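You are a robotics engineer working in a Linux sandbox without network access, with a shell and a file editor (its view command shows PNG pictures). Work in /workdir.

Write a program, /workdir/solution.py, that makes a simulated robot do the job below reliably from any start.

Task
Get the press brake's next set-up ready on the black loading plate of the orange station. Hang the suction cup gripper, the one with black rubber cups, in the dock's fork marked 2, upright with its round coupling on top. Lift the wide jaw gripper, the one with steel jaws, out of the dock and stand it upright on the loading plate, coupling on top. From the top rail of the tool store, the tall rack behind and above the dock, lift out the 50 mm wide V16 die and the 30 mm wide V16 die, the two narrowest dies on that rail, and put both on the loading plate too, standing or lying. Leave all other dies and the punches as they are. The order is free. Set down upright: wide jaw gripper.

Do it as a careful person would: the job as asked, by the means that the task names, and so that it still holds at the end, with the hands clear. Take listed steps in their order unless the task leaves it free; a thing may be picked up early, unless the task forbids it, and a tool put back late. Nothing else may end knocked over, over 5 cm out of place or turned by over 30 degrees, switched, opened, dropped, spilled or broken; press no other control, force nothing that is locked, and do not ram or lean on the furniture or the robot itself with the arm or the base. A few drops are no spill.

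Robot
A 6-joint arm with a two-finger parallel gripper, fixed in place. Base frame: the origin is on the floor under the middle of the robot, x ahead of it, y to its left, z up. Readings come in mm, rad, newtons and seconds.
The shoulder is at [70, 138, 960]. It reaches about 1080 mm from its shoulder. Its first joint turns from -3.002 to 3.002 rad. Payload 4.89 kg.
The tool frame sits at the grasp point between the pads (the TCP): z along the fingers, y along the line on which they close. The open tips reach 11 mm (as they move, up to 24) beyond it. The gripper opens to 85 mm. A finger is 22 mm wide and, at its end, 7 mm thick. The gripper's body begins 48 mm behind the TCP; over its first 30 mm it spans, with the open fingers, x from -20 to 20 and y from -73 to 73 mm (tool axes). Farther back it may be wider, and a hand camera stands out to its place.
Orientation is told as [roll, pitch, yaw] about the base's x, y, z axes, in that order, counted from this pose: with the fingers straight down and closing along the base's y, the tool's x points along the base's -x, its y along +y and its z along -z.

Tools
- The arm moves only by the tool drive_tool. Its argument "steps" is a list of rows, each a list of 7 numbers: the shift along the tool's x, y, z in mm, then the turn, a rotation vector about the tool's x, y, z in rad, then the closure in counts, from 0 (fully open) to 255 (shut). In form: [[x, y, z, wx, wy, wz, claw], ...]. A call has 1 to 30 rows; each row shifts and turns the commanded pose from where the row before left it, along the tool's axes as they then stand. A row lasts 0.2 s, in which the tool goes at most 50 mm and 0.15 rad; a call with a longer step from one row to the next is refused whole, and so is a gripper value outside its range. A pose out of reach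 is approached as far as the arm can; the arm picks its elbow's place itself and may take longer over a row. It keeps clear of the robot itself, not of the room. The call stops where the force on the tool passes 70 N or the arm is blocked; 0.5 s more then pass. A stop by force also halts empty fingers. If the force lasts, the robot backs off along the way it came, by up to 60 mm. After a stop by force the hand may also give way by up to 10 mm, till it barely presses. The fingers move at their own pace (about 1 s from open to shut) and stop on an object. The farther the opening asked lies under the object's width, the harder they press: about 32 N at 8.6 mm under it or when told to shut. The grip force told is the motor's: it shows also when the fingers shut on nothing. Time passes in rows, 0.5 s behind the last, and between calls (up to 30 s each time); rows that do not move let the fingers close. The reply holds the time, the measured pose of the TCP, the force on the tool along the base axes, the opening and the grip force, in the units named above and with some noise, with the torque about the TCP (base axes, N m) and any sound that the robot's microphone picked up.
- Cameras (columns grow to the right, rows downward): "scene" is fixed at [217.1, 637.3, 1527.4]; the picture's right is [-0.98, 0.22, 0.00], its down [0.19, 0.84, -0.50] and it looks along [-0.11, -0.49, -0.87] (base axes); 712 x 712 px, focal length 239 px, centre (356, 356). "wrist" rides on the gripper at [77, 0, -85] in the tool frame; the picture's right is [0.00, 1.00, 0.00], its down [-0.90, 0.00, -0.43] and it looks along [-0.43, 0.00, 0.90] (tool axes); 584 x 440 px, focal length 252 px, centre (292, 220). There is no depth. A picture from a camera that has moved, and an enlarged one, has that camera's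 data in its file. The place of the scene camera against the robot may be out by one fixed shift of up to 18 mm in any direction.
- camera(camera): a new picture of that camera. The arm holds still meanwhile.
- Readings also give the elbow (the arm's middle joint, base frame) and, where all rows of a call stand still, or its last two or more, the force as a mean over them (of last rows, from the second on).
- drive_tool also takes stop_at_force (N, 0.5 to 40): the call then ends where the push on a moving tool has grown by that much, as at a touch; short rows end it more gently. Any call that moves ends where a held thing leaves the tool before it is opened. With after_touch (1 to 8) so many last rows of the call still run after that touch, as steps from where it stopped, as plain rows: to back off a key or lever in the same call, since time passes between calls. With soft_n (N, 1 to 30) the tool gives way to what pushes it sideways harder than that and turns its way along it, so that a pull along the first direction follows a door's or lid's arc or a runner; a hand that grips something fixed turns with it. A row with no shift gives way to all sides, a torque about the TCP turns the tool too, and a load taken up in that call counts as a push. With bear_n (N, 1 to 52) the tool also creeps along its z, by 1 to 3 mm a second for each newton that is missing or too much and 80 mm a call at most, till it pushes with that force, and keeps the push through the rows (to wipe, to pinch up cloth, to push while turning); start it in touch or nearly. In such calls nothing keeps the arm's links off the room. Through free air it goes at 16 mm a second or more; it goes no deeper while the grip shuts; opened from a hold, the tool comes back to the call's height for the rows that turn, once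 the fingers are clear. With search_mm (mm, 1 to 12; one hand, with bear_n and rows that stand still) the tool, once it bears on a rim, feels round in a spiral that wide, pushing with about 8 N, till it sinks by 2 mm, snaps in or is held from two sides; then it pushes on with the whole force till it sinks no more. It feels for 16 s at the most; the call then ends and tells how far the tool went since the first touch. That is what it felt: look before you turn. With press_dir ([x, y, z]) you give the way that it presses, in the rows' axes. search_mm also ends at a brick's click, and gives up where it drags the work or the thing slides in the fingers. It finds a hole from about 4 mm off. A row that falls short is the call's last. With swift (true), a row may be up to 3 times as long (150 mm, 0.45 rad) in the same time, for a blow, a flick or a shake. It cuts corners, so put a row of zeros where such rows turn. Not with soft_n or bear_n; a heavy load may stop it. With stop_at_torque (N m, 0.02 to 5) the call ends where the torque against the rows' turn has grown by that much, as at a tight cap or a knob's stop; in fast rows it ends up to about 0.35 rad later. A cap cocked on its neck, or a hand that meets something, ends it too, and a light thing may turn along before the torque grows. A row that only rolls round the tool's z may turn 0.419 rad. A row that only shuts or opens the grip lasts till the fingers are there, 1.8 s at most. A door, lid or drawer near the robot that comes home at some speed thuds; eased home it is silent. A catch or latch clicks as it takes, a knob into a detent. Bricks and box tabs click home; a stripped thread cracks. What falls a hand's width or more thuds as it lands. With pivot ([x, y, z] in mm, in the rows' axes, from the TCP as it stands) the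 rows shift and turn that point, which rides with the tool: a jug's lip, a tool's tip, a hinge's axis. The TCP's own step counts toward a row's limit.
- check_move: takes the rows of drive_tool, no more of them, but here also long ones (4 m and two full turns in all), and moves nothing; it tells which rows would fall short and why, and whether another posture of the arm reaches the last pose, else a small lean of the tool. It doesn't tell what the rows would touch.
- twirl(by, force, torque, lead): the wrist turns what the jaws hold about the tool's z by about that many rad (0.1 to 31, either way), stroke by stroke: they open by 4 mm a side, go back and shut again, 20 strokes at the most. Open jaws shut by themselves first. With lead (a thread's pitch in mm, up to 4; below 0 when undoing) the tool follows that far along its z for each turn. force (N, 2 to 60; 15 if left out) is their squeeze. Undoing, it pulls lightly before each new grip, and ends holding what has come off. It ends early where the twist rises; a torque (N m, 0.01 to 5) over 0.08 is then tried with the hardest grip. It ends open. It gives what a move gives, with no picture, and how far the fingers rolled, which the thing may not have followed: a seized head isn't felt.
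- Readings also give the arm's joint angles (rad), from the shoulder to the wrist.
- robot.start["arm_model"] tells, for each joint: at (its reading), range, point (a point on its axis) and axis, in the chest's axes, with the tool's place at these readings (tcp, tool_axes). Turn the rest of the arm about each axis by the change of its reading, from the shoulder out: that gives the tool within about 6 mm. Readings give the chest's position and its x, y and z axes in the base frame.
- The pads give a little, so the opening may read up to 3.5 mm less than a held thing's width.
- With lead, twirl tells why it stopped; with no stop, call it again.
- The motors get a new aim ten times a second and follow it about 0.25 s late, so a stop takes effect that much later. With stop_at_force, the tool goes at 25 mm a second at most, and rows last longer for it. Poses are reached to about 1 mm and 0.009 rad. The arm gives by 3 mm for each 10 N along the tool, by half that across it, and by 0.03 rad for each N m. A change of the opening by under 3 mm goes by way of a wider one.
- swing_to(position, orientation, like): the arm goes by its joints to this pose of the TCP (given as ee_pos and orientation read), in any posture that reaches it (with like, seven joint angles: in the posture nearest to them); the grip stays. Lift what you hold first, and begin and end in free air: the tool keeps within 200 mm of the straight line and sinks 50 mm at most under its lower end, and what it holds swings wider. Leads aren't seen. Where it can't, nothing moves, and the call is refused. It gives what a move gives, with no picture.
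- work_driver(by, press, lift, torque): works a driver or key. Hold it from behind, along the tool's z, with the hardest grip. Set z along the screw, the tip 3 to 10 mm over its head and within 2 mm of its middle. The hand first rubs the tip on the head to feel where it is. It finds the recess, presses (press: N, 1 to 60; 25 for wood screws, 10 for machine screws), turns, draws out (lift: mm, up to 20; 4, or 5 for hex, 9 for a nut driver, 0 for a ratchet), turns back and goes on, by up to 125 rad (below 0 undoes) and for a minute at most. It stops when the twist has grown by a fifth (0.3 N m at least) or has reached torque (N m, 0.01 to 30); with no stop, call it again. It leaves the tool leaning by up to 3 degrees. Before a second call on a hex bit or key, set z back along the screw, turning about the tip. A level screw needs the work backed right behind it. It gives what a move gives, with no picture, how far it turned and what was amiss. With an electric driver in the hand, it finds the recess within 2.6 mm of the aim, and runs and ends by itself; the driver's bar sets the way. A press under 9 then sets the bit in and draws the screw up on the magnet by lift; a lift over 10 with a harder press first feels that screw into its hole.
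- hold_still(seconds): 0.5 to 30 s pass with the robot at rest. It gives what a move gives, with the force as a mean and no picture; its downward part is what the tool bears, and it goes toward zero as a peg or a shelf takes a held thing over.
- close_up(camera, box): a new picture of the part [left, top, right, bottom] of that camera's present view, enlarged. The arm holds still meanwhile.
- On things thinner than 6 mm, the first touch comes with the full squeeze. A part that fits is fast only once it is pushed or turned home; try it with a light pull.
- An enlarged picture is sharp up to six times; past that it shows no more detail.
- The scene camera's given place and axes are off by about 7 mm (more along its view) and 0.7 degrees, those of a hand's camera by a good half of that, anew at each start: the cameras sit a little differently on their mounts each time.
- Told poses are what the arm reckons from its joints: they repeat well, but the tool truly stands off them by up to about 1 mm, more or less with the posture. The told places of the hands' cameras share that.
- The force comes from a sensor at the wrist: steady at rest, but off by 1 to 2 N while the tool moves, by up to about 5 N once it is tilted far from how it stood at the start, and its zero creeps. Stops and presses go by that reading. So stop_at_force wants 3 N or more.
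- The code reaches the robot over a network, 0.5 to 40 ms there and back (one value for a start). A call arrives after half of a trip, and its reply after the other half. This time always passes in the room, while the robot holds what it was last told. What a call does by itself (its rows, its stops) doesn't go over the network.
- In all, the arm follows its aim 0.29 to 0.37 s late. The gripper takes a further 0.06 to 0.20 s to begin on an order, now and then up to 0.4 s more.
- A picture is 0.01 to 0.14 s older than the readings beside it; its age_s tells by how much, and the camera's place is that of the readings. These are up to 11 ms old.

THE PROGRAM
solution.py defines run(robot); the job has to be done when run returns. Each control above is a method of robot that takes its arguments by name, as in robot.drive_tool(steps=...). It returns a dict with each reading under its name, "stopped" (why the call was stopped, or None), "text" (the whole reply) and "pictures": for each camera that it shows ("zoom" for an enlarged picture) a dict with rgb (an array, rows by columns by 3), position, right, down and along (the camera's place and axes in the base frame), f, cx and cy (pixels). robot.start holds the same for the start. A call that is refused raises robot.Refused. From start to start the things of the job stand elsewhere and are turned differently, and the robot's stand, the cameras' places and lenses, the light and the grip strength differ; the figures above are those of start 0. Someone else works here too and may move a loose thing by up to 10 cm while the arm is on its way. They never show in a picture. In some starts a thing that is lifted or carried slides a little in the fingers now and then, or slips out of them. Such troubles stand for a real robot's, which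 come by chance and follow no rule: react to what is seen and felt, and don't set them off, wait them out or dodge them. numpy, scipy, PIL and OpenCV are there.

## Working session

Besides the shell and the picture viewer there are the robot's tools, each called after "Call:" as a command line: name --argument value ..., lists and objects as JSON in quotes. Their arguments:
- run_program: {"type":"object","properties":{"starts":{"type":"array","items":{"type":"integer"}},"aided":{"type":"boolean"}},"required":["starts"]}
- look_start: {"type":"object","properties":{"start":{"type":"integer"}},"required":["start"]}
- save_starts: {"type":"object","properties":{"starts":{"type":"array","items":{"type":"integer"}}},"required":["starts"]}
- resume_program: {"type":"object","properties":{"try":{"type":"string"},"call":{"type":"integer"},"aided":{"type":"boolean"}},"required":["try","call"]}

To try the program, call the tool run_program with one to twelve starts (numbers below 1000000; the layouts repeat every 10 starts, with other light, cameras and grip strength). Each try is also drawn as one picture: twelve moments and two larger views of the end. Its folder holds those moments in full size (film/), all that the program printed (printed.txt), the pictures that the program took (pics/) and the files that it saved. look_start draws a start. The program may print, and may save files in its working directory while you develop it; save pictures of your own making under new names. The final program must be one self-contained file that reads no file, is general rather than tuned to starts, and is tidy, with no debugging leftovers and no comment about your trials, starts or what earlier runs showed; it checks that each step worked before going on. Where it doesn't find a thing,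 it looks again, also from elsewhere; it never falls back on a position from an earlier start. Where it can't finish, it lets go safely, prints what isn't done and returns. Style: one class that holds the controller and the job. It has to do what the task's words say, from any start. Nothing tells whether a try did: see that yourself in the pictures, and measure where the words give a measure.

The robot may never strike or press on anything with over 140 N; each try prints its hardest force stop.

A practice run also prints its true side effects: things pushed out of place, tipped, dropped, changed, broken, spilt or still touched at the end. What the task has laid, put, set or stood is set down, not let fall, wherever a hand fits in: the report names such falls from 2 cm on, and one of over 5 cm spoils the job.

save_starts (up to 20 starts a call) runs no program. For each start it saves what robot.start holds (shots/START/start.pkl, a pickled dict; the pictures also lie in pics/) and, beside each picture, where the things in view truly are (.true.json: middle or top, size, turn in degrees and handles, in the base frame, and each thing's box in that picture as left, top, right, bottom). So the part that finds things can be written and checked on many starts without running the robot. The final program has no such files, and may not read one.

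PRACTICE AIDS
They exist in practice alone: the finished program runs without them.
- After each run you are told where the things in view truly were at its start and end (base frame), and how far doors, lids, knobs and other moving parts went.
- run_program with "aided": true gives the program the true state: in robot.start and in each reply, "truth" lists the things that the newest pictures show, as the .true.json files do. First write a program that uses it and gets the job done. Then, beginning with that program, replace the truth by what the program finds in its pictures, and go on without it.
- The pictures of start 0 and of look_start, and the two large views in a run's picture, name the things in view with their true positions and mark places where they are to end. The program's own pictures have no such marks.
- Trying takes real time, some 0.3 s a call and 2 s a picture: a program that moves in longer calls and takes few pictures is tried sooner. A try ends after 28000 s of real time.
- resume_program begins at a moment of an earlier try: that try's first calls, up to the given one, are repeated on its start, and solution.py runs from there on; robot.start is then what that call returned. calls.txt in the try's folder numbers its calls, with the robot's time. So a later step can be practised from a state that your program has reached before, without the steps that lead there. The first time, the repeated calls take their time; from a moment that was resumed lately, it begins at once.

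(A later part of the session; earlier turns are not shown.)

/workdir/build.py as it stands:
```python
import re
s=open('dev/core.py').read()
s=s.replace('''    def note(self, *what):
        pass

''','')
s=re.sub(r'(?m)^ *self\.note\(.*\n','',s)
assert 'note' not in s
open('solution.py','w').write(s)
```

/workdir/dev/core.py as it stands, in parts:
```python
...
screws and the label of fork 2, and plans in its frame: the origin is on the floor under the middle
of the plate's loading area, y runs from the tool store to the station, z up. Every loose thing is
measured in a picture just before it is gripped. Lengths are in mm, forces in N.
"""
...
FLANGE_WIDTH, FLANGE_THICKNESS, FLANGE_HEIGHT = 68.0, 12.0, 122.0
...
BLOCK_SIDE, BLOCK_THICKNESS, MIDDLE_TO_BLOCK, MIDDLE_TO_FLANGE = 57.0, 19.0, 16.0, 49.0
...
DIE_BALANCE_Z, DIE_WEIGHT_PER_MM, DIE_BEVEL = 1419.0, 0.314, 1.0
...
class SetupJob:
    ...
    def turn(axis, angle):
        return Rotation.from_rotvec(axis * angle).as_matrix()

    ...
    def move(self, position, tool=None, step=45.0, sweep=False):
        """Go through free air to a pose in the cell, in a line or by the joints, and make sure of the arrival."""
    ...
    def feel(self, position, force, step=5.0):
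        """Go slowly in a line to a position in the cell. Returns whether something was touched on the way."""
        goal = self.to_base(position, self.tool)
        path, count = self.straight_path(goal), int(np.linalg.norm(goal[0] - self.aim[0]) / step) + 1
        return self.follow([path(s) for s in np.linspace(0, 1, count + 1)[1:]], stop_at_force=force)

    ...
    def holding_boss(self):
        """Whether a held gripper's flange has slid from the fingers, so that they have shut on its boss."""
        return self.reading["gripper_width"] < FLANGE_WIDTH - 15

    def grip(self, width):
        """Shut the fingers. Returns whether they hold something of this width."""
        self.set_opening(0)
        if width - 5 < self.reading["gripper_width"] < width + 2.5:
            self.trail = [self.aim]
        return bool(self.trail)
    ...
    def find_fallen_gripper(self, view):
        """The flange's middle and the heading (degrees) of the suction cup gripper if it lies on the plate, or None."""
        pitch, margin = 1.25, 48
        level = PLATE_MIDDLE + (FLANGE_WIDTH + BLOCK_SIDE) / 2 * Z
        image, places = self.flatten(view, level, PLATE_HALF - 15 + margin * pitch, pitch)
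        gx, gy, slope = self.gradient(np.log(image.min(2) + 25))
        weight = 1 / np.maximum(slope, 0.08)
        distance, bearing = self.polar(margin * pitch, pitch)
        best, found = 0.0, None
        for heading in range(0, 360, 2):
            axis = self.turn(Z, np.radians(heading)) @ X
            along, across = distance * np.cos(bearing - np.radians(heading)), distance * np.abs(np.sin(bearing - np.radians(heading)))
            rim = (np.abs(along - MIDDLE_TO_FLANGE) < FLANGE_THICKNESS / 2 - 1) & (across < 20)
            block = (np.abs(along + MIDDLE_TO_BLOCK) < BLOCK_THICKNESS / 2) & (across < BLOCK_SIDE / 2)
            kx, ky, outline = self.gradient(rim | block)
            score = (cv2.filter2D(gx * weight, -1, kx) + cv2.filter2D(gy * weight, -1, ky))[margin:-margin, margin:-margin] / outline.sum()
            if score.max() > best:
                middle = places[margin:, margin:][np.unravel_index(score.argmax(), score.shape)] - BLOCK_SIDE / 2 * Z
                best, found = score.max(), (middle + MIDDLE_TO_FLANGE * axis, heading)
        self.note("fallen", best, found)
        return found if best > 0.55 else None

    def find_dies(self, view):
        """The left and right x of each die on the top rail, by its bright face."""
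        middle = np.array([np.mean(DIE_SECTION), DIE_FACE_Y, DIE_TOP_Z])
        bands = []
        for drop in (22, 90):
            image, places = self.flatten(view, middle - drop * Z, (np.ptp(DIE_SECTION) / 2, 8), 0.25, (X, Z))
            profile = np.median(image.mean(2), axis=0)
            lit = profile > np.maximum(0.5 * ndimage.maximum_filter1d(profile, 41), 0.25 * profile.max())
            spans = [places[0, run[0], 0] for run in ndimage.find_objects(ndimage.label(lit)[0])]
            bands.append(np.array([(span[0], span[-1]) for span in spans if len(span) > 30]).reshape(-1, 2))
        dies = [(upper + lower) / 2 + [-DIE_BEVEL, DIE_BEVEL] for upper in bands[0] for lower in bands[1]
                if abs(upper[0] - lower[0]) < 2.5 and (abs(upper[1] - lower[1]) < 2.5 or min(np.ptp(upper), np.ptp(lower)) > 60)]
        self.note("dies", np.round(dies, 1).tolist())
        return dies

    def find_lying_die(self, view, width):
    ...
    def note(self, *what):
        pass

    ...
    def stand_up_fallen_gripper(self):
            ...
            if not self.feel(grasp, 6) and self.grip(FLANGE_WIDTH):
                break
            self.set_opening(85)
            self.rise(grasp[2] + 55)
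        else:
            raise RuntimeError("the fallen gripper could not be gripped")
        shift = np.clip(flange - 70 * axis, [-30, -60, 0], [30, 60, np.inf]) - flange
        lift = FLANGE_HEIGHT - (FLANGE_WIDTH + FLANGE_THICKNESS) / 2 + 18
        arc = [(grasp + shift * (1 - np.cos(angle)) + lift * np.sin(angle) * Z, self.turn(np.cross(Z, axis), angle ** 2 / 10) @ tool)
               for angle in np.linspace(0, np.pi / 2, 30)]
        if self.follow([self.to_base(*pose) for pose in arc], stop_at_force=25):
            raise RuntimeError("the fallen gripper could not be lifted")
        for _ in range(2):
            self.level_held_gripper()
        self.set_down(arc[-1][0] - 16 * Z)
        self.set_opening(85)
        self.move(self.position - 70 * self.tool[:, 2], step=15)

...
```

```bash
cd /workdir && sed -n 720,1100p dev/core.py
```

```text
            raise RuntimeError("the hanging gripper could not be gripped")
        self.feel(self.over_coupling(place, RIM_GRIP) + 5 * Z, 35, step=2)
        self.feel(self.over_coupling(goal, RIM_GRIP) + 5 * Z, 10, step=2)
        self.set_down(self.over_coupling(goal, RIM_GRIP))
        self.set_opening(77)
        self.rise(goal[2] + 60)

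    def put_in_fork(self):
        """Bring the held gripper low over the plate to fork 2, and hang it as far in as the fingers allow."""
        front, parked = self.seat + 95 * Y, self.seat + FINGER_ROOM * Y
        height = self.position[2]
        self.move([*PLATE_GATE[:2], height])
        if self.holding_boss:
            raise RuntimeError("the gripper slid in the fingers")
        self.move([*front[:2], height], self.tool_down(180, self.dock_lean), sweep=True)
        for _ in range(3):
            self.move(front + 20 * Z)
            offset = self.held_coupling()
            entry = front - 15 * Y + 6 * Z - offset
            self.move(entry)
            self.feel(parked + 6 * Z - offset, 8)
            if self.position[1] + offset[1] < parked[1] + 4:
                self.set_down(parked - offset)
                self.set_opening(76)
                self.rise(parked[2] + 60)
                return parked
            self.feel(entry, 20)
        raise RuntimeError("the suction cup gripper did not go into the fork")

    def hang_suction_gripper(self):
        """Returns whether the suction cup gripper hangs in fork 2; if it does not, works on that."""
        place = self.search_hanging(self.seat, 15)
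        if place is not None and np.linalg.norm(place - self.seat) < 5:
            return True
        if place is None:
            if not self.lift_from_plate(240, self.dock_lean, 25):
                self.stand_up_fallen_gripper()
                return False
            place = self.put_in_fork()
        self.shift_in_fork(place, self.seat)
        return False

    def take_from_dock(self):
        """Draw the wide jaw gripper out of its fork and bring it to the plate's open side."""
        for fork in (1, 3, 4):
            place = self.search_hanging(self.seat + (2 - fork) * FORK_PITCH * X, 50)
            if place is not None:
                break
        else:
            raise RuntimeError("the wide jaw gripper was not found in the dock")
        parked = np.array([place[0], self.seat[1] + FINGER_ROOM, place[2]])
        self.shift_in_fork(place, parked)
        place = self.grip_coupling(parked, DEEP_GRIP, 76)
        if place is None:
            raise RuntimeError("the wide jaw gripper could not be gripped")
        lifted = self.over_coupling(place, DEEP_GRIP) + 5 * Z
        self.feel(lifted, 35, step=2)
        if self.holding_boss:
            raise RuntimeError("the gripper slid in the fingers")
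        if self.feel(lifted + 80 * Y, 10):
            raise RuntimeError("the wide jaw gripper did not come out of its fork")
        self.move(self.position + 40 * Y + 60 * Z)
        self.rise(PLATE_GATE[2] + 55)
        self.move(PLATE_GATE + 55 * Z, self.tool_down(270, self.dock_lean), sweep=True)

    def stand_wide_jaw_gripper(self):
        """Returns whether the wide jaw gripper stands on the loading area; if it does not, works on that."""
        place = self.search_standing()
        if place is not None and (np.abs(place[:2]) < LOADING_AREA_HALF - 20).all():
            return True
        if place is None:
            self.take_from_dock()
        elif not self.lift_from_plate(270, 0, 60):
            raise RuntimeError("the wide jaw gripper no longer stands on the plate")
        height = 80 if self.holding_boss else 50
        self.rise(GRIPPER_SPOT[2] + height)
        self.move(GRIPPER_SPOT + height * Z)
        offset = self.held_coupling()
        self.move(GRIPPER_SPOT + 35 * Z - offset)
        self.set_down(GRIPPER_SPOT - offset)
        self.set_opening(85)
        self.move(self.position + 70 * Z, step=15)
        return False

    # ---------------------------------------------------------------- the dies

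    def go_to_rack_hub(self):
        self.move([-250, -660, 1250], self.tool_down(95), sweep=True)

    def survey_rail(self, widths):
        """Look at the top rail from before it. Returns the left and right x of its dies, with one of these widths among them."""
        for x in (-385, -420, -350):
            for slant in (0, 30, 40):
                if self.reaches([x, RACK_FRONT_Y, 1460], self.tool_level(slant)):
                    self.move([x, RACK_FRONT_Y, 1460], self.tool_level(slant), sweep=True)
                    dies = self.find_dies(self.look_at([np.mean(DIE_SECTION), DIE_FACE_Y, DIE_TOP_Z - 60], (165, 0, 70)))
                    if any(abs(right - left - width) < 3 for left, right in dies[:-1] for width in widths):
                        return dies
                    break
        raise RuntimeError("the dies were not found on the top rail")

    def works_at(self, position, tool):
        """Whether the hand reaches a pose at the rail, and the way back from it, with something to spare."""
        return all(self.reaches(position - 5 * X - back * tool[:, 2], tool) for back in (0, 60))

    def die_grasp(self, width, middle, slant):
        """The pose and the opening to grip a die at its balance point: by its sides or, at a slant, by two opposite edges."""
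        tool = self.tool_level(slant)
        back_edge = np.array([width, -DIE_THICKNESS, 0]) / 2 @ tool
        opening = 2 * back_edge[1]
        depth = abs(back_edge[2]) + (6 if slant else 0) - self.tip_reach(opening)
        return np.array([middle, DIE_FACE_Y - DIE_THICKNESS / 2, DIE_BALANCE_Z]) + depth * tool[:, 2], tool, opening

    def plan_grip(self, dies, widths):
        """How to get at one of these dies: its index and width, the hand's slant and how far the die must first go left."""
        for width in widths:
            index = next((k for k, (left, right) in enumerate(dies[:-1]) if abs(right - left - width) < 3), None)
            if index is None:
                continue
            diagonal = np.degrees(np.arctan2(DIE_THICKNESS, width))
            for slant in (0.0, diagonal, diagonal + 3, diagonal + 6):
                lack = max(FINGER_GAP, 2 * slant) - (dies[index + 1][0] - dies[index][1])
                shift = lack + 4 if lack > 0 else 0.0
                taken = sum(right - left + LEAST_GAP for left, right in dies[:index]) + LEAST_GAP
                position, tool, _ = self.die_grasp(width, np.mean(dies[index]) - shift, slant)
                if dies[index][0] - shift - taken > DIE_SECTION[0] and self.works_at(position, tool):
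                    return index, width, slant, shift
        raise RuntimeError("there is no way to get at the dies")

    def push_die(self, edge, gap, distance):
        """Push a die to the left by its right edge. A close neighbour is first rocked back a little, which bares that edge."""
        low = DIE_SHOULDER_Z + 38
        height = low if gap > LEAST_GAP else low + 32
        for slant in (0, 24, 30, 36, 42, 48, 54):
            tool = self.tool_level(slant, 8)
            if slant >= 30 and gap > FINGER_GAP:
                opening, corner, depth = 0.0, -FINGER_THICKNESS, 7.0
            else:
                opening = 45.0 if slant else 76.0
                corner, depth = opening / 2, 11 - FINGER_THICKNESS * np.sin(np.radians(slant))
            tip = tool @ [0, corner, self.tip_reach(opening)]
            start = np.array([edge + 3.5, DIE_FACE_Y, height]) - tip
            inside = start - depth * Y
            end = np.array([inside[0] - min(distance, 35) - 6, inside[1], low - tip[2]])
            if self.works_at(end, tool):
                break
        else:
            raise RuntimeError("the die is out of reach")
        self.note("push", edge, gap, distance, slant)
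        self.set_opening(opening)
        self.move(start + 16 * Y - 45 * tool[:, 2], tool, sweep=True)
        self.move(start + 16 * Y, step=20)
        for position in (inside, inside - min(12, distance) * X, end):
            if self.feel(position, 35, step=1.0):
                break
        self.feel(self.position + 5 * X, 20, step=2)
        self.feel(self.position + 20 * Y, 20)
        self.move(self.position - 50 * tool[:, 2], step=20)

    def lift_die(self, edge, room):
        """Tip the gripped die over its left shoulder, so that it leans on the lower finger, and lift it off the rail."""
        grasp, tool = self.position, self.tool
        pivot = np.array([edge, grasp[1], DIE_SHOULDER_Z])
        for lean in np.arcsin(np.clip((room - 15) / (DIE_TOP_Z - DIE_SHOULDER_Z), 0, 0.57)) * np.array([1, 0.5, 0]):
            turns = [self.turn(Y, -angle) for angle in np.linspace(0, lean, int(lean / 0.03) + 1)]
            path = [(pivot + turn @ (grasp - pivot), turn @ tool) for turn in turns]
            path += [(path[-1][0] + rise * Z, path[-1][1]) for rise in np.linspace(0, 36, 13)[1:]]
            if lean == 0 or self.works_at(*path[-1]):
                break
        if self.follow([self.to_base(*pose) for pose in path[1:]], stop_at_force=30):
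            raise RuntimeError("the die did not come out of the rail")
        self.move(self.position - 60 * self.tool[:, 2], step=15)

    def take_die(self, widths):
        """Make room round one of these dies, grip it and lift it out. Returns its width and the hand's slant."""
        for _ in range(10):
            dies = self.survey_rail(widths)
            index, width, slant, shift = self.plan_grip(dies, widths)
            left, right = dies[index]
            room = left - (dies[index - 1][1] if index else DIE_SECTION[0])
            self.note("plan", width, slant, shift, room)
            if index and room - shift < LEAST_GAP:
                self.push_die(left - room, room, FINGER_GAP + shift - room)
            elif shift:
                self.push_die(right, dies[index + 1][0] - right, shift)
            else:
                grasp, tool, opening = self.die_grasp(width, (left + right) / 2, slant)
                self.set_opening(opening + 9)
                self.move(grasp - 50 * tool[:, 2], tool, sweep=True)
                if not self.feel(grasp, 5) and self.grip(opening):
                    self.lift_die((left + right - width) / 2, 0 if slant else room)
                    return width, slant
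                self.set_opening(opening + 9)
                self.move(self.position - 60 * tool[:, 2], step=15)
        raise RuntimeError("no die could be gripped")

    def lay_die(self, width):
        """Lower the held die till it lies flat under its own weight and a light push, and let go."""
        self.feel([*self.position[:2], PLATE_Z + 10], DIE_WEIGHT_PER_MM * width + 4, step=2)
        self.note("die down", self.position)
        if self.position[2] > PLATE_Z + 52:
            raise RuntimeError("the die met something on its way down")
        self.set_opening(self.reading["gripper_width"] + 10)
        self.move(self.position - 50 * self.tool[:, 2], step=15)
        self.rise(CLEAR_Z)
        self.set_opening(85)

    def bring_die(self, widths):
        """Fetch one of these dies from the rail. It is carried on its side, resting on the lower finger."""
        self.rise(CLEAR_Z)
        self.go_to_rack_hub()
        width, slant = self.take_die(widths)
        spot, on_side = DIE_SPOTS[width], self.turn(Y, -np.pi / 2) @ self.tool_level()
        self.move([-290, -840, 1430], on_side)
        self.move([-250, -680, 1300], self.turn(X, np.pi / 4) @ on_side, sweep=True)
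        self.move([120, -110, 1100], self.turn(Y, -np.pi / 4) @ self.tool_down(90), sweep=True)
        self.move(spot + 200 * Z, self.turn(Y, np.radians(slant / 2)) @ self.tool_down(90), step=15, sweep=True)
        self.move(spot + 110 * Z, step=15)
        self.lay_die(width)

    def straighten_die(self, width, middle, heading):
        """Move a die that lies astray on the plate to its spot, gripping it where the fingers clear the feeler."""
        tool = self.tool_down(180 + heading)
        for along in (0, 15, -15, 30, -30):
            fingers = middle + along * tool[:, 0] + np.outer([-1, 1], tool[:, 1]) * (width / 2 + 10) - FEELER_END
            if np.hypot(fingers[:, 0], np.minimum(fingers[:, 1], 0)).min() > 16:
                break
        grasp = np.array([*middle[:2], PLATE_Z + 3 + self.tip_reach(width)]) + along * tool[:, 0]
        self.set_opening(width + 12)
        self.move(grasp + 150 * Z, tool, sweep=True)
        if self.feel(grasp, 5) or not self.grip(width):
            self.set_opening(width + 12)
            raise RuntimeError("the die on the plate could not be gripped")
        lifted = grasp + (4 if along else 60) * Z  # held off its middle, a die would swing out of the fingers
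        self.feel(lifted, 35)
        self.move([*(DIE_SPOTS[width] - along * Y)[:2], lifted[2]], self.tool_down(270), step=10)
        self.lay_die(width)

    def search_lying(self):
        """The middle and the heading of each die that lies on the plate, by its width."""
        lying = {}

        def find_both(view):
            for width in DIE_SPOTS.keys() - lying.keys():
                found = self.find_lying_die(view, width)
                if found:
                    lying[width] = found
            return lying if len(lying) == len(DIE_SPOTS) else None

        self.search(PLATE_MIDDLE + 30 * Z, (160, 160, 0), ((270, 5), (200, 0)), find_both)
        return lying

    def load_dies(self, keep_room=True):
        """Returns whether both dies lie on the loading area, leaving room for the rest if asked; if not, works on that."""
        lying = self.search_lying()
        for width, (middle, heading) in lying.items():
            off_spot = (np.abs(middle - DIE_SPOTS[width])[:2] > (11, 35)).any() or abs(heading - 90) > 12
            if off_spot and (keep_room or (np.abs(middle[:2]) > LOADING_AREA_HALF - 10).any()):
                self.straighten_die(width, middle, heading)
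                return False
        missing = [width for width in DIE_SPOTS if width not in lying]
        if missing:
            self.bring_die(missing)
        return not missing

    # ---------------------------------------------------------------- the job

    def over_plate(self):
        return np.abs(self.position - PLATE_MIDDLE)[:2].max() < PLATE_HALF - 10 and self.tool[2, 2] < -0.9

    def let_go(self):
        """Set what is held down on the plate beneath it, or else back where it came from, and open the fingers."""
        way_back = self.trail[::-1]
        if way_back and not self.over_plate():
            self.follow(way_back, stop_at_force=30)
        if self.over_plate():
            self.feel([*self.position[:2], PLATE_Z + 15], 8, step=2)
        elif way_back and self.miss(way_back[-1]) > 15:
            raise RuntimeError("there is no safe place to let go of what is held")
        self.set_opening(self.reading["gripper_width"] + 9)

    def recover(self):
        """After trouble: let go safely and bring the open hand into free air."""
        self.rest()
        if self.holding:
            self.let_go()
        if self.position[2] < CLEAR_Z or self.position[1] < RACK_FRONT_Y - 20:
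            self.feel(self.position - 80 * self.tool[:, 2], 25)
        if self.position[2] > 1300:
            self.go_to_rack_hub()
        self.rise(CLEAR_Z)
        self.set_opening(85)

    def complete(self, step):
        """Repeat a step till it finds itself done. Returns whether it did."""
        troubles = 0
        for _ in range(8):
            try:
                if step():
                    return True
            except (RuntimeError, self.robot.Refused) as trouble:
                print(f"Trouble: {trouble}.")
                self.recover()
                troubles += 1
                if troubles == 4:
                    break
        return False

    def run(self):
        """Clear the plate, load it, and look once more whether each part still holds."""
        hung = loaded = stood = False
        try:
            self.locate_station()
            self.survey_plate()
            self.survey_dock()
            hung = self.complete(self.hang_suction_gripper)
            if not hung and (self.search_standing() is not None or self.search_fallen() is not None):
                raise RuntimeError("the plate is not free")
            loaded = self.complete(self.load_dies)
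            stood = self.complete(self.stand_wide_jaw_gripper)
            hung = hung and self.search_hanging(self.seat, 15) is not None
            loaded = loaded and self.complete(lambda: self.load_dies(keep_room=False))
            stood = stood and self.complete(self.stand_wide_jaw_gripper)
            self.rise(CLEAR_Z + 100)
        except (RuntimeError, self.robot.Refused) as trouble:
            print(f"Stopped: {trouble}.")
        parts = {"the suction cup gripper in fork 2": hung, "the 30 mm and 50 mm dies on the plate": loaded,
                 "the wide jaw gripper upright on the plate": stood}
        undone = [name for name, done in parts.items() if not done]
        print(f"Not done: {'; '.join(undone)}." if undone else "The set-up is ready.")


def run(robot):
    SetupJob(robot).run()
```

```bash
cd /workdir && python - <<'EOF'
s=open('dev/core.py').read()
def rep(a,b,n=1):
    global s
    assert s.count(a)==n,(a,s.count(a))
    s=s.replace(a,b)
rep('''of the plate's loading area, y runs from the tool store to the station, z up. Every loose thing is
measured in a picture just before it is gripped. Lengths are in mm, forces in N.''',
'''of the plate's loading area, y runs from the tool store to the station, z up; "left" means toward -x.
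Every loose thing is measured in a picture just before it is gripped. Lengths are in mm, forces in N.''')
rep('''            axis = self.turn(Z, np.radians(heading)) @ X
            along, across = distance * np.cos(bearing - np.radians(heading)), distance * np.abs(np.sin(bearing - np.radians(heading)))
''','''            angle = np.radians(heading)
            along, across = distance * np.cos(bearing - angle), distance * np.abs(np.sin(bearing - angle))
''')
rep('''            score = (cv2.filter2D(gx * weight, -1, kx) + cv2.filter2D(gy * weight, -1, ky))[margin:-margin, margin:-margin] / outline.sum()
''','''            score = (cv2.filter2D(gx * weight, -1, kx) + cv2.filter2D(gy * weight, -1, ky)) / outline.sum()
            score = score[margin:-margin, margin:-margin]
''')
rep('''                best, found = score.max(), (middle + MIDDLE_TO_FLANGE * axis, heading)
''','''                best, found = score.max(), (middle + MIDDLE_TO_FLANGE * self.turn(Z, angle) @ X, heading)
''')
rep('''        dies = [(upper + lower) / 2 + [-DIE_BEVEL, DIE_BEVEL] for upper in bands[0] for lower in bands[1]
''','''        return [(upper + lower) / 2 + [-DIE_BEVEL, DIE_BEVEL] for upper in bands[0] for lower in bands[1]
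''')
rep('''        self.note("dies", np.round(dies, 1).tolist())
        return dies
''','')
rep('''            self.note("plan", width, slant, shift, room)
''','''            self.note("plan", width, slant, shift, room, np.round(dies, 1).tolist())
''')
rep('''        return self.reading["gripper_width"] < FLANGE_WIDTH - 15

''','''        return self.reading["gripper_width"] < FLANGE_WIDTH - 15

    def require_flange_grip(self):
        if self.holding_boss:
            raise RuntimeError("the gripper slid in the fingers")

''')
rep('''                if self.holding_boss:
                    raise RuntimeError("the gripper slid in the fingers")
                return True
''','''                self.require_flange_grip()
                return True
''')
rep('''        if self.holding_boss:
            raise RuntimeError("the gripper slid in the fingers")
        self.move([*front''','''        self.require_flange_grip()
        self.move([*front''')
rep('''        if self.holding_boss:
            raise RuntimeError("the gripper slid in the fingers")
        if self.feel(lifted''','''        self.require_flange_grip()
        if self.feel(lifted''')
rep('''        arc = [(grasp + shift * (1 - np.cos(angle)) + lift * np.sin(angle) * Z, self.turn(np.cross(Z, axis), angle ** 2 / 10) @ tool)
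               for angle in np.linspace(0, np.pi / 2, 30)]
''','''        hinge = np.cross(Z, axis)  # the hand leans a little about it, as the gripper's swing stops short of upright
        arc = [(grasp + shift * (1 - np.cos(angle)) + lift * np.sin(angle) * Z, self.turn(hinge, angle ** 2 / 10) @ tool)
               for angle in np.linspace(0, np.pi / 2, 30)]
''')
open('dev/core.py','w').write(s)
EOF
python build.py && python -c "import solution" && awk 'length>130{print FILENAME": "FNR": "length}' solution.py; cp dev/core.py dev/core_v6.py; cp solution.py dev/final_v6.py; diff dev/core_v5.py dev/core.py; md5sum solution.py
```

```text
solution.py: 643: 133
solution.py: 675: 132
5,6c5,6
< of the plate's loading area, y runs from the tool store to the station, z up. Every loose thing is
< measured in a picture just before it is gripped. Lengths are in mm, forces in N.
---
> of the plate's loading area, y runs from the tool store to the station, z up; "left" means toward -x.
> Every loose thing is measured in a picture just before it is gripped. Lengths are in mm, forces in N.
236a237,240
>     def require_flange_grip(self):
>         if self.holding_boss:
>             raise RuntimeError("the gripper slid in the fingers")
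> 
447,448c451,452
<             axis = self.turn(Z, np.radians(heading)) @ X
<             along, across = distance * np.cos(bearing - np.radians(heading)), distance * np.abs(np.sin(bearing - np.radians(heading)))
---
>             angle = np.radians(heading)
>             along, across = distance * np.cos(bearing - angle), distance * np.abs(np.sin(bearing - angle))
452c456,457
<             score = (cv2.filter2D(gx * weight, -1, kx) + cv2.filter2D(gy * weight, -1, ky))[margin:-margin, margin:-margin] / outline.sum()
---
>             score = (cv2.filter2D(gx * weight, -1, kx) + cv2.filter2D(gy * weight, -1, ky)) / outline.sum()
>             score = score[margin:-margin, margin:-margin]
455c460
<                 best, found = score.max(), (middle + MIDDLE_TO_FLANGE * axis, heading)
---
>                 best, found = score.max(), (middle + MIDDLE_TO_FLANGE * self.turn(Z, angle) @ X, heading)
469c474
<         dies = [(upper + lower) / 2 + [-DIE_BEVEL, DIE_BEVEL] for upper in bands[0] for lower in bands[1]
---
>         return [(upper + lower) / 2 + [-DIE_BEVEL, DIE_BEVEL] for upper in bands[0] for lower in bands[1]
471,472d475
<         self.note("dies", np.round(dies, 1).tolist())
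<         return dies
678,679c681
<                 if self.holding_boss:
<                     raise RuntimeError("the gripper slid in the fingers")
---
>                 self.require_flange_grip()
705c707,708
<         arc = [(grasp + shift * (1 - np.cos(angle)) + lift * np.sin(angle) * Z, self.turn(np.cross(Z, axis), angle ** 2 / 10) @ tool)
---
>         hinge = np.cross(Z, axis)  # the hand leans a little about it, as the gripper's swing stops short of upright
>         arc = [(grasp + shift * (1 - np.cos(angle)) + lift * np.sin(angle) * Z, self.turn(hinge, angle ** 2 / 10) @ tool)
732,733c735
<         if self.holding_boss:
<             raise RuntimeError("the gripper slid in the fingers")
---
>         self.require_flange_grip()
777,778c779
<         if self.holding_boss:
<             raise RuntimeError("the gripper slid in the fingers")
---
>         self.require_flange_grip()
900c901
<             self.note("plan", width, slant, shift, room)
---
>             self.note("plan", width, slant, shift, room, np.round(dies, 1).tolist())
e055288976811eb6df10ff303c45ff2a  solution.py
```

Call:
run_program --starts '[86,87,88,89,90,91,92,93,94,95,96,97]'

```text
start 86: the program ran to its end; ended at 460 s after 259 calls; force stops 0; side effects: none; picture: runs/064_start86/film.png
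truly, at the start (base frame, mm): suction cup gripper middle [303.0, 754.0, 867.0], turned -20.0 degrees; second gripper fork top [584.0, -27.0, 668.0], turned -135.0 degrees; wide jaw gripper middle [691.0, 80.0, 735.0], turned -135.0 degrees; black loading plate top [311.0, 679.0, 800.0], turned -135.0 degrees; vee-sixteen die middle [795.0, -308.0, 1415.0], turned -135.0 degrees; vee-sixteen die middle [753.0, -351.0, 1415.0], turned -135.0 degrees
truly, at the end (base frame, mm): suction cup gripper middle [584.0, -26.0, 735.0], turned -80.0 degrees; second gripper fork top [584.0, -27.0, 668.0], turned -135.0 degrees; wide jaw gripper middle [260.0, 741.0, 867.0], turned -45.0 degrees; black loading plate top [311.0, 679.0, 800.0], turned -135.0 degrees; vee-sixteen die middle [295.0, 628.0, 814.0], turned -135.0 degrees; vee-sixteen die middle [365.0, 701.0, 814.0], turned -135.0 degrees; thickness feeler arm middle [301.0, 819.0, 808.0], turned to -0.0 degrees (shut 0.0, open 40.0)
truly, parts that move: thickness feeler arm turns from 0 (shut) to 40 (open) degrees: -0 at the start, -0 to -0 on the way, -0 at the end
The set-up is ready.

start 87: the program ran to its end; ended at 449 s after 244 calls; force stops 0; side effects: none; picture: runs/064_start87/film.png
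truly, at the start (base frame, mm): suction cup gripper middle [244.0, 552.0, 867.0], turned 95.0 degrees; second gripper fork top [513.0, -98.0, 668.0], turned -135.0 degrees; wide jaw gripper middle [620.0, 9.0, 735.0], turned -135.0 degrees; black loading plate top [240.0, 608.0, 800.0], turned -135.0 degrees
truly, at the end (base frame, mm): suction cup gripper middle [515.0, -97.0, 735.0], turned 35.0 degrees; second gripper fork top [513.0, -98.0, 668.0], turned -135.0 degrees; wide jaw gripper middle [190.0, 669.0, 867.0], turned -45.0 degrees; black loading plate top [240.0, 608.0, 800.0], turned -135.0 degrees; vee-sixteen die middle [225.0, 555.0, 814.0], turned -135.0 degrees; vee-sixteen die middle [296.0, 627.0, 814.0], turned -135.0 degrees; thickness feeler arm middle [230.0, 748.0, 808.0], turned to -0.0 degrees (shut 0.0, open 40.0)
truly, parts that move: thickness feeler arm turns from 0 (shut) to 40 (open) degrees: -0 at the start, -0 to -0 on the way, -0 at the end; tool lift slides from 0 (shut) to 420 (open) mm: -0 at the start, -0 to -0 on the way, -0 at the end
The set-up is ready.

start 88: the program ran to its end; ended at 451 s after 242 calls; force stops 0; side effects: none; picture: runs/064_start88/film.png
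truly, at the start (base frame, mm): suction cup gripper middle [223.0, 611.0, 867.0], turned 25.0 degrees; second gripper fork top [513.0, -98.0, 668.0], turned -135.0 degrees; wide jaw gripper middle [620.0, 9.0, 735.0], turned -135.0 degrees
truly, at the end (base frame, mm): wide jaw gripper middle [188.0, 670.0, 867.0], turned -45.0 degrees; black loading plate top [240.0, 608.0, 800.0], turned -135.0 degrees; vee-sixteen die middle [224.0, 557.0, 814.0], turned -135.0 degrees; vee-sixteen die middle [296.0, 627.0, 814.0], turned -135.0 degrees; thickness feeler arm middle [230.0, 748.0, 808.0], turned to -0.0 degrees (shut 0.0, open 40.0)
truly, parts that move: thickness feeler arm turns from 0 (shut) to 40 (open) degrees: -0 at the start, -0 to -0 on the way, -0 at the end; tool lift slides from 0 (shut) to 420 (open) mm: -0 at the start, -0 to -0 on the way, -0 at the end
The set-up is ready.

start 89: the program ran to its end; ended at 464 s after 259 calls; force stops 0; side effects: none; picture: runs/064_start89/film.png
truly, at the start (base frame, mm): suction cup gripper middle [121.0, 667.0, 867.0], turned 140.0 degrees; second gripper fork top [443.0, -98.0, 668.0], turned -135.0 degrees; wide jaw gripper middle [549.0, 9.0, 735.0], turned -135.0 degrees; black loading plate top [170.0, 608.0, 800.0], turned -135.0 degrees
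truly, at the end (base frame, mm): wide jaw gripper middle [117.0, 667.0, 867.0], turned -58.0 degrees; black loading plate top [170.0, 608.0, 800.0], turned -135.0 degrees; vee-sixteen die middle [155.0, 554.0, 814.0], turned -134.0 degrees; vee-sixteen die middle [225.0, 627.0, 814.0], turned -134.0 degrees; thickness feeler arm middle [160.0, 748.0, 808.0], turned to -0.0 degrees (shut 0.0, open 40.0)
truly, parts that move: thickness feeler arm turns from 0 (shut) to 40 (open) degrees: -0 at the start, -0 to -0 on the way, -0 at the end; tool lift slides from 0 (shut) to 420 (open) mm: -0 at the start, -0 to -0 on the way, -0 at the end
The set-up is ready.

start 90: the program ran to its end; ended at 451 s after 245 calls; force stops 0; side effects: none; picture: runs/064_start90/film.png
truly, at the start (base frame, mm): suction cup gripper middle [244.0, 607.0, 867.0], turned -162.0 degrees; second gripper fork top [443.0, -98.0, 668.0], turned -135.0 degrees; wide jaw gripper middle [549.0, 9.0, 735.0], turned -135.0 degrees; black loading plate top [170.0, 608.0, 800.0], turned -135.0 degrees; vee-sixteen die middle [654.0, -379.0, 1415.0], turned -135.0 degrees; vee-sixteen die middle [611.0, -421.0, 1415.0], turned -135.0 degrees
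truly, at the end (base frame, mm): suction cup gripper middle [443.0, -98.0, 735.0], turned 138.0 degrees; second gripper fork top [443.0, -98.0, 668.0], turned -135.0 degrees; wide jaw gripper middle [117.0, 670.0, 867.0], turned -45.0 degrees; black loading plate top [170.0, 608.0, 800.0], turned -135.0 degrees; vee-sixteen die middle [155.0, 554.0, 814.0], turned -134.0 degrees; vee-sixteen die middle [226.0, 627.0, 814.0], turned -135.0 degrees; thickness feeler arm middle [160.0, 748.0, 808.0], turned to -0.0 degrees (shut 0.0, open 40.0)
truly, parts that move: thickness feeler arm turns from 0 (shut) to 40 (open) degrees: -0 at the start, -0 to -0 on the way, -0 at the end
The set-up is ready.

start 91: the program ran to its end; ended at 443 s after 239 calls; force stops 0; side effects: none; picture: runs/064_start91/film.png
truly, at the start (base frame, mm): suction cup gripper middle [621.0, 264.0, 867.0], turned 177.0 degrees; second gripper fork top [244.0, -382.0, 668.0], turned 180.0 degrees; wide jaw gripper middle [395.0, -382.0, 735.0], turned -180.0 degrees; black loading plate top [550.0, 310.0, 800.0], turned 180.0 degrees; thickness feeler arm middle [642.0, 416.0, 808.0], turned to -0.0 degrees (shut 0.0, open 40.0)
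truly, at the end (base frame, mm): suction cup gripper middle [245.0, -382.0, 735.0], turned 118.0 degrees; second gripper fork top [244.0, -382.0, 668.0], turned 180.0 degrees; wide jaw gripper middle [551.0, 392.0, 867.0], turned -85.0 degrees; black loading plate top [550.0, 310.0, 800.0], turned 180.0 degrees; vee-sixteen die middle [501.0, 297.0, 814.0], turned -180.0 degrees; vee-sixteen die middle [603.0, 289.0, 814.0], turned -180.0 degrees; thickness feeler arm middle [642.0, 416.0, 808.0], turned to -0.0 degrees (shut 0.0, open 40.0)
truly, parts that move: thickness feeler arm turns from 0 (shut) to 40 (open) degrees: -0 at the start, -0 to -0 on the way, -0 at the end; tool lift slides from 0 (shut) to 420 (open) mm: -0 at the start, -0 to -0 on the way, -0 at the end
The set-up is ready.

start 92: the program ran to its end; ended at 454 s after 261 calls; force stops 0; side effects: none; picture: runs/064_start92/film.png
truly, at the start (base frame, mm): suction cup gripper middle [725.0, 314.0, 867.0], turned -163.0 degrees; second gripper fork top [394.0, -432.0, 668.0], turned 180.0 degrees; wide jaw gripper middle [545.0, -432.0, 735.0], turned 180.0 degrees; black loading plate top [700.0, 260.0, 800.0], turned 180.0 degrees; vee-sixteen die middle [344.0, -780.0, 1415.0], turned 180.0 degrees; vee-sixteen die middle [284.0, -780.0, 1415.0], turned 180.0 degrees
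truly, at the end (base frame, mm): suction cup gripper middle [394.0, -432.0, 735.0], turned 135.0 degrees; second gripper fork top [394.0, -432.0, 668.0], turned 180.0 degrees; wide jaw gripper middle [706.0, 339.0, 867.0], turned -91.0 degrees; black loading plate top [700.0, 260.0, 800.0], turned 180.0 degrees; vee-sixteen die middle [652.0, 234.0, 814.0], turned -180.0 degrees; vee-sixteen die middle [754.0, 238.0, 814.0], turned -180.0 degrees; thickness feeler arm middle [792.0, 366.0, 808.0], turned to -0.0 degrees (shut 0.0, open 40.0)
truly, parts that move: thickness feeler arm turns from 0 (shut) to 40 (open) degrees: -0 at the start, -0 to -0 on the way, -0 at the end
The set-up is ready.

start 93: the program ran to its end; ended at 569 s after 337 calls; force stops 0; side effects: gripper tipped; gripper on the floor; picture: runs/064_start93/film.png
truly, at the start (base frame, mm): suction cup gripper middle [132.0, 542.0, 867.0], turned -132.0 degrees; second gripper fork top [372.0, -168.0, 668.0], turned -135.0 degrees; wide jaw gripper middle [479.0, -62.0, 735.0], turned -135.0 degrees
truly, at the end (base frame, mm): suction cup gripper middle [162.0, 260.0, 34.0], turned 102.0 degrees; second gripper fork top [372.0, -168.0, 668.0], turned -135.0 degrees; wide jaw gripper middle [48.0, 597.0, 867.0], turned -43.0 degrees; black loading plate top [99.0, 537.0, 800.0], turned -135.0 degrees; vee-sixteen die middle [84.0, 487.0, 814.0], turned -135.0 degrees; vee-sixteen die middle [155.0, 558.0, 814.0], turned -135.0 degrees; thickness feeler arm middle [89.0, 677.0, 808.0], turned to -0.0 degrees (shut 0.0, open 40.0)
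truly, parts that move: thickness feeler arm turns from 0 (shut) to 40 (open) degrees: -0 at the start, -0 to -0 on the way, -0 at the end; tool lift slides from 0 (shut) to 420 (open) mm: -0 at the start, -0 to -0 on the way, -0 at the end
Trouble: the suction cup gripper was not found.
Trouble: the suction cup gripper was not found.
Trouble: the suction cup gripper was not found.
Trouble: the suction cup gripper was not found.
Not done: the suction cup gripper in fork 2.

start 94: the program ran to its end; ended at 467 s after 258 calls; force stops 0; side effects: none; picture: runs/064_start94/film.png
truly, at the start (base frame, mm): suction cup gripper middle [186.0, 746.0, 867.0], turned -139.0 degrees; second gripper fork top [549.0, 9.0, 668.0], turned -135.0 degrees; wide jaw gripper middle [655.0, 115.0, 735.0], turned -135.0 degrees; black loading plate top [276.0, 714.0, 800.0], turned -135.0 degrees; vee-twenty die middle [890.0, -142.0, 892.0], turned -135.0 degrees; vee-twenty die middle [816.0, -217.0, 1151.0], turned -135.0 degrees; vee-twenty die middle [818.0, -215.0, 892.0], turned -135.0 degrees
truly, at the end (base frame, mm): wide jaw gripper middle [223.0, 776.0, 867.0], turned -45.0 degrees; black loading plate top [276.0, 714.0, 800.0], turned -135.0 degrees; vee-sixteen die middle [257.0, 664.0, 814.0], turned -135.0 degrees; vee-sixteen die middle [329.0, 735.0, 814.0], turned -135.0 degrees; thickness feeler arm middle [266.0, 854.0, 808.0], turned to -0.0 degrees (shut 0.0, open 40.0)
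truly, parts that move: thickness feeler arm turns from 0 (shut) to 40 (open) degrees: -0 at the start, -0 to -0 on the way, -0 at the end; tool lift slides from 0 (shut) to 420 (open) mm: -0 at the start, -0 to -0 on the way, -0 at the end
The set-up is ready.

start 95: the program ran to its end; ended at 432 s after 268 calls; force stops 0; side effects: none; picture: runs/064_start95/film.png
truly, at the start (base frame, mm): suction cup gripper middle [766.0, -258.0, 867.0], turned 123.0 degrees; second gripper fork top [8.0, -549.0, 668.0], turned 135.0 degrees; wide jaw gripper middle [115.0, -655.0, 735.0], turned 135.0 degrees; black loading plate top [714.0, -276.0, 800.0], turned 135.0 degrees; thickness feeler arm middle [854.0, -266.0, 808.0], turned to -0.0 degrees (shut 0.0, open 40.0)
truly, at the end (base frame, mm): suction cup gripper middle [8.0, -549.0, 735.0], turned 60.0 degrees; second gripper fork top [8.0, -549.0, 668.0], turned 135.0 degrees; wide jaw gripper middle [115.0, -655.0, 735.0], turned 135.0 degrees; black loading plate top [714.0, -276.0, 800.0], turned 135.0 degrees; vee-sixteen die middle [658.0, -256.0, 814.0], turned 135.0 degrees; vee-sixteen die middle [703.0, -325.0, 828.0], turned -139.0 degrees; thickness feeler arm middle [854.0, -266.0, 808.0], turned to -0.0 degrees (shut 0.0, open 40.0)
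truly, parts that move: thickness feeler arm turns from 0 (shut) to 40 (open) degrees: -0 at the start, -0 to -0 on the way, -0 at the end
Trouble: the held thing slipped out of the fingers.
Trouble: a pose is out of the arm's reach.
Trouble: a pose is out of the arm's reach.
Trouble: a pose is out of the arm's reach.
Trouble: the wide jaw gripper was not found in the dock.
Trouble: the wide jaw gripper was not found in the dock.
Trouble: the wide jaw gripper was not found in the dock.
Trouble: the wide jaw gripper was not found in the dock.
Not done: the suction cup gripper in fork 2; the 30 mm and 50 mm dies on the plate; the wide jaw gripper upright on the plate.

start 96: the program ran to its end; ended at 452 s after 250 calls; force stops 0; side effects: none; picture: runs/064_start96/film.png
truly, at the start (base frame, mm): suction cup gripper middle [303.0, 754.0, 867.0], turned -20.0 degrees; second gripper fork top [584.0, -27.0, 668.0], turned -135.0 degrees; wide jaw gripper middle [691.0, 80.0, 735.0], turned -135.0 degrees; black loading plate top [311.0, 679.0, 800.0], turned -135.0 degrees; vee-sixteen die middle [795.0, -308.0, 1415.0], turned -135.0 degrees; vee-sixteen die middle [753.0, -351.0, 1415.0], turned -135.0 degrees
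truly, at the end (base frame, mm): suction cup gripper middle [584.0, -27.0, 735.0], turned -88.0 degrees; second gripper fork top [584.0, -27.0, 668.0], turned -135.0 degrees; wide jaw gripper middle [258.0, 741.0, 867.0], turned -43.0 degrees; black loading plate top [311.0, 679.0, 800.0], turned -135.0 degrees; vee-sixteen die middle [295.0, 626.0, 814.0], turned -135.0 degrees; vee-sixteen die middle [365.0, 698.0, 814.0], turned -135.0 degrees; thickness feeler arm middle [301.0, 819.0, 808.0], turned to -0.0 degrees (shut 0.0, open 40.0)
truly, parts that move: thickness feeler arm turns from 0 (shut) to 40 (open) degrees: -0 at the start, -0 to -0 on the way, -0 at the end; tool lift slides from 0 (shut) to 420 (open) mm: -0 at the start, -0 to -0 on the way, -0 at the end
The set-up is ready.

start 97: the program ran to its end; ended at 447 s after 241 calls; force stops 0; side effects: none; picture: runs/064_start97/film.png
truly, at the start (base frame, mm): suction cup gripper middle [244.0, 552.0, 867.0], turned 95.0 degrees; second gripper fork top [513.0, -98.0, 668.0], turned -135.0 degrees; wide jaw gripper middle [620.0, 9.0, 735.0], turned -135.0 degrees; black loading plate top [240.0, 608.0, 800.0], turned -135.0 degrees
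truly, at the end (base frame, mm): suction cup gripper middle [514.0, -97.0, 735.0], turned 35.0 degrees; second gripper fork top [513.0, -98.0, 668.0], turned -135.0 degrees; wide jaw gripper middle [188.0, 669.0, 867.0], turned -45.0 degrees; black loading plate top [240.0, 608.0, 800.0], turned -135.0 degrees; vee-sixteen die middle [223.0, 558.0, 814.0], turned -135.0 degrees; vee-sixteen die middle [296.0, 629.0, 814.0], turned -135.0 degrees; thickness feeler arm middle [230.0, 748.0, 808.0], turned to -0.0 degrees (shut 0.0, open 40.0)
truly, parts that move: thickness feeler arm turns from 0 (shut) to 40 (open) degrees: -0 at the start, -0 to -0 on the way, -0 at the end; tool lift slides from 0 (shut) to 420 (open) mm: -0 at the start, -0 to -0 on the way, -0 at the end
The set-up is ready.
```

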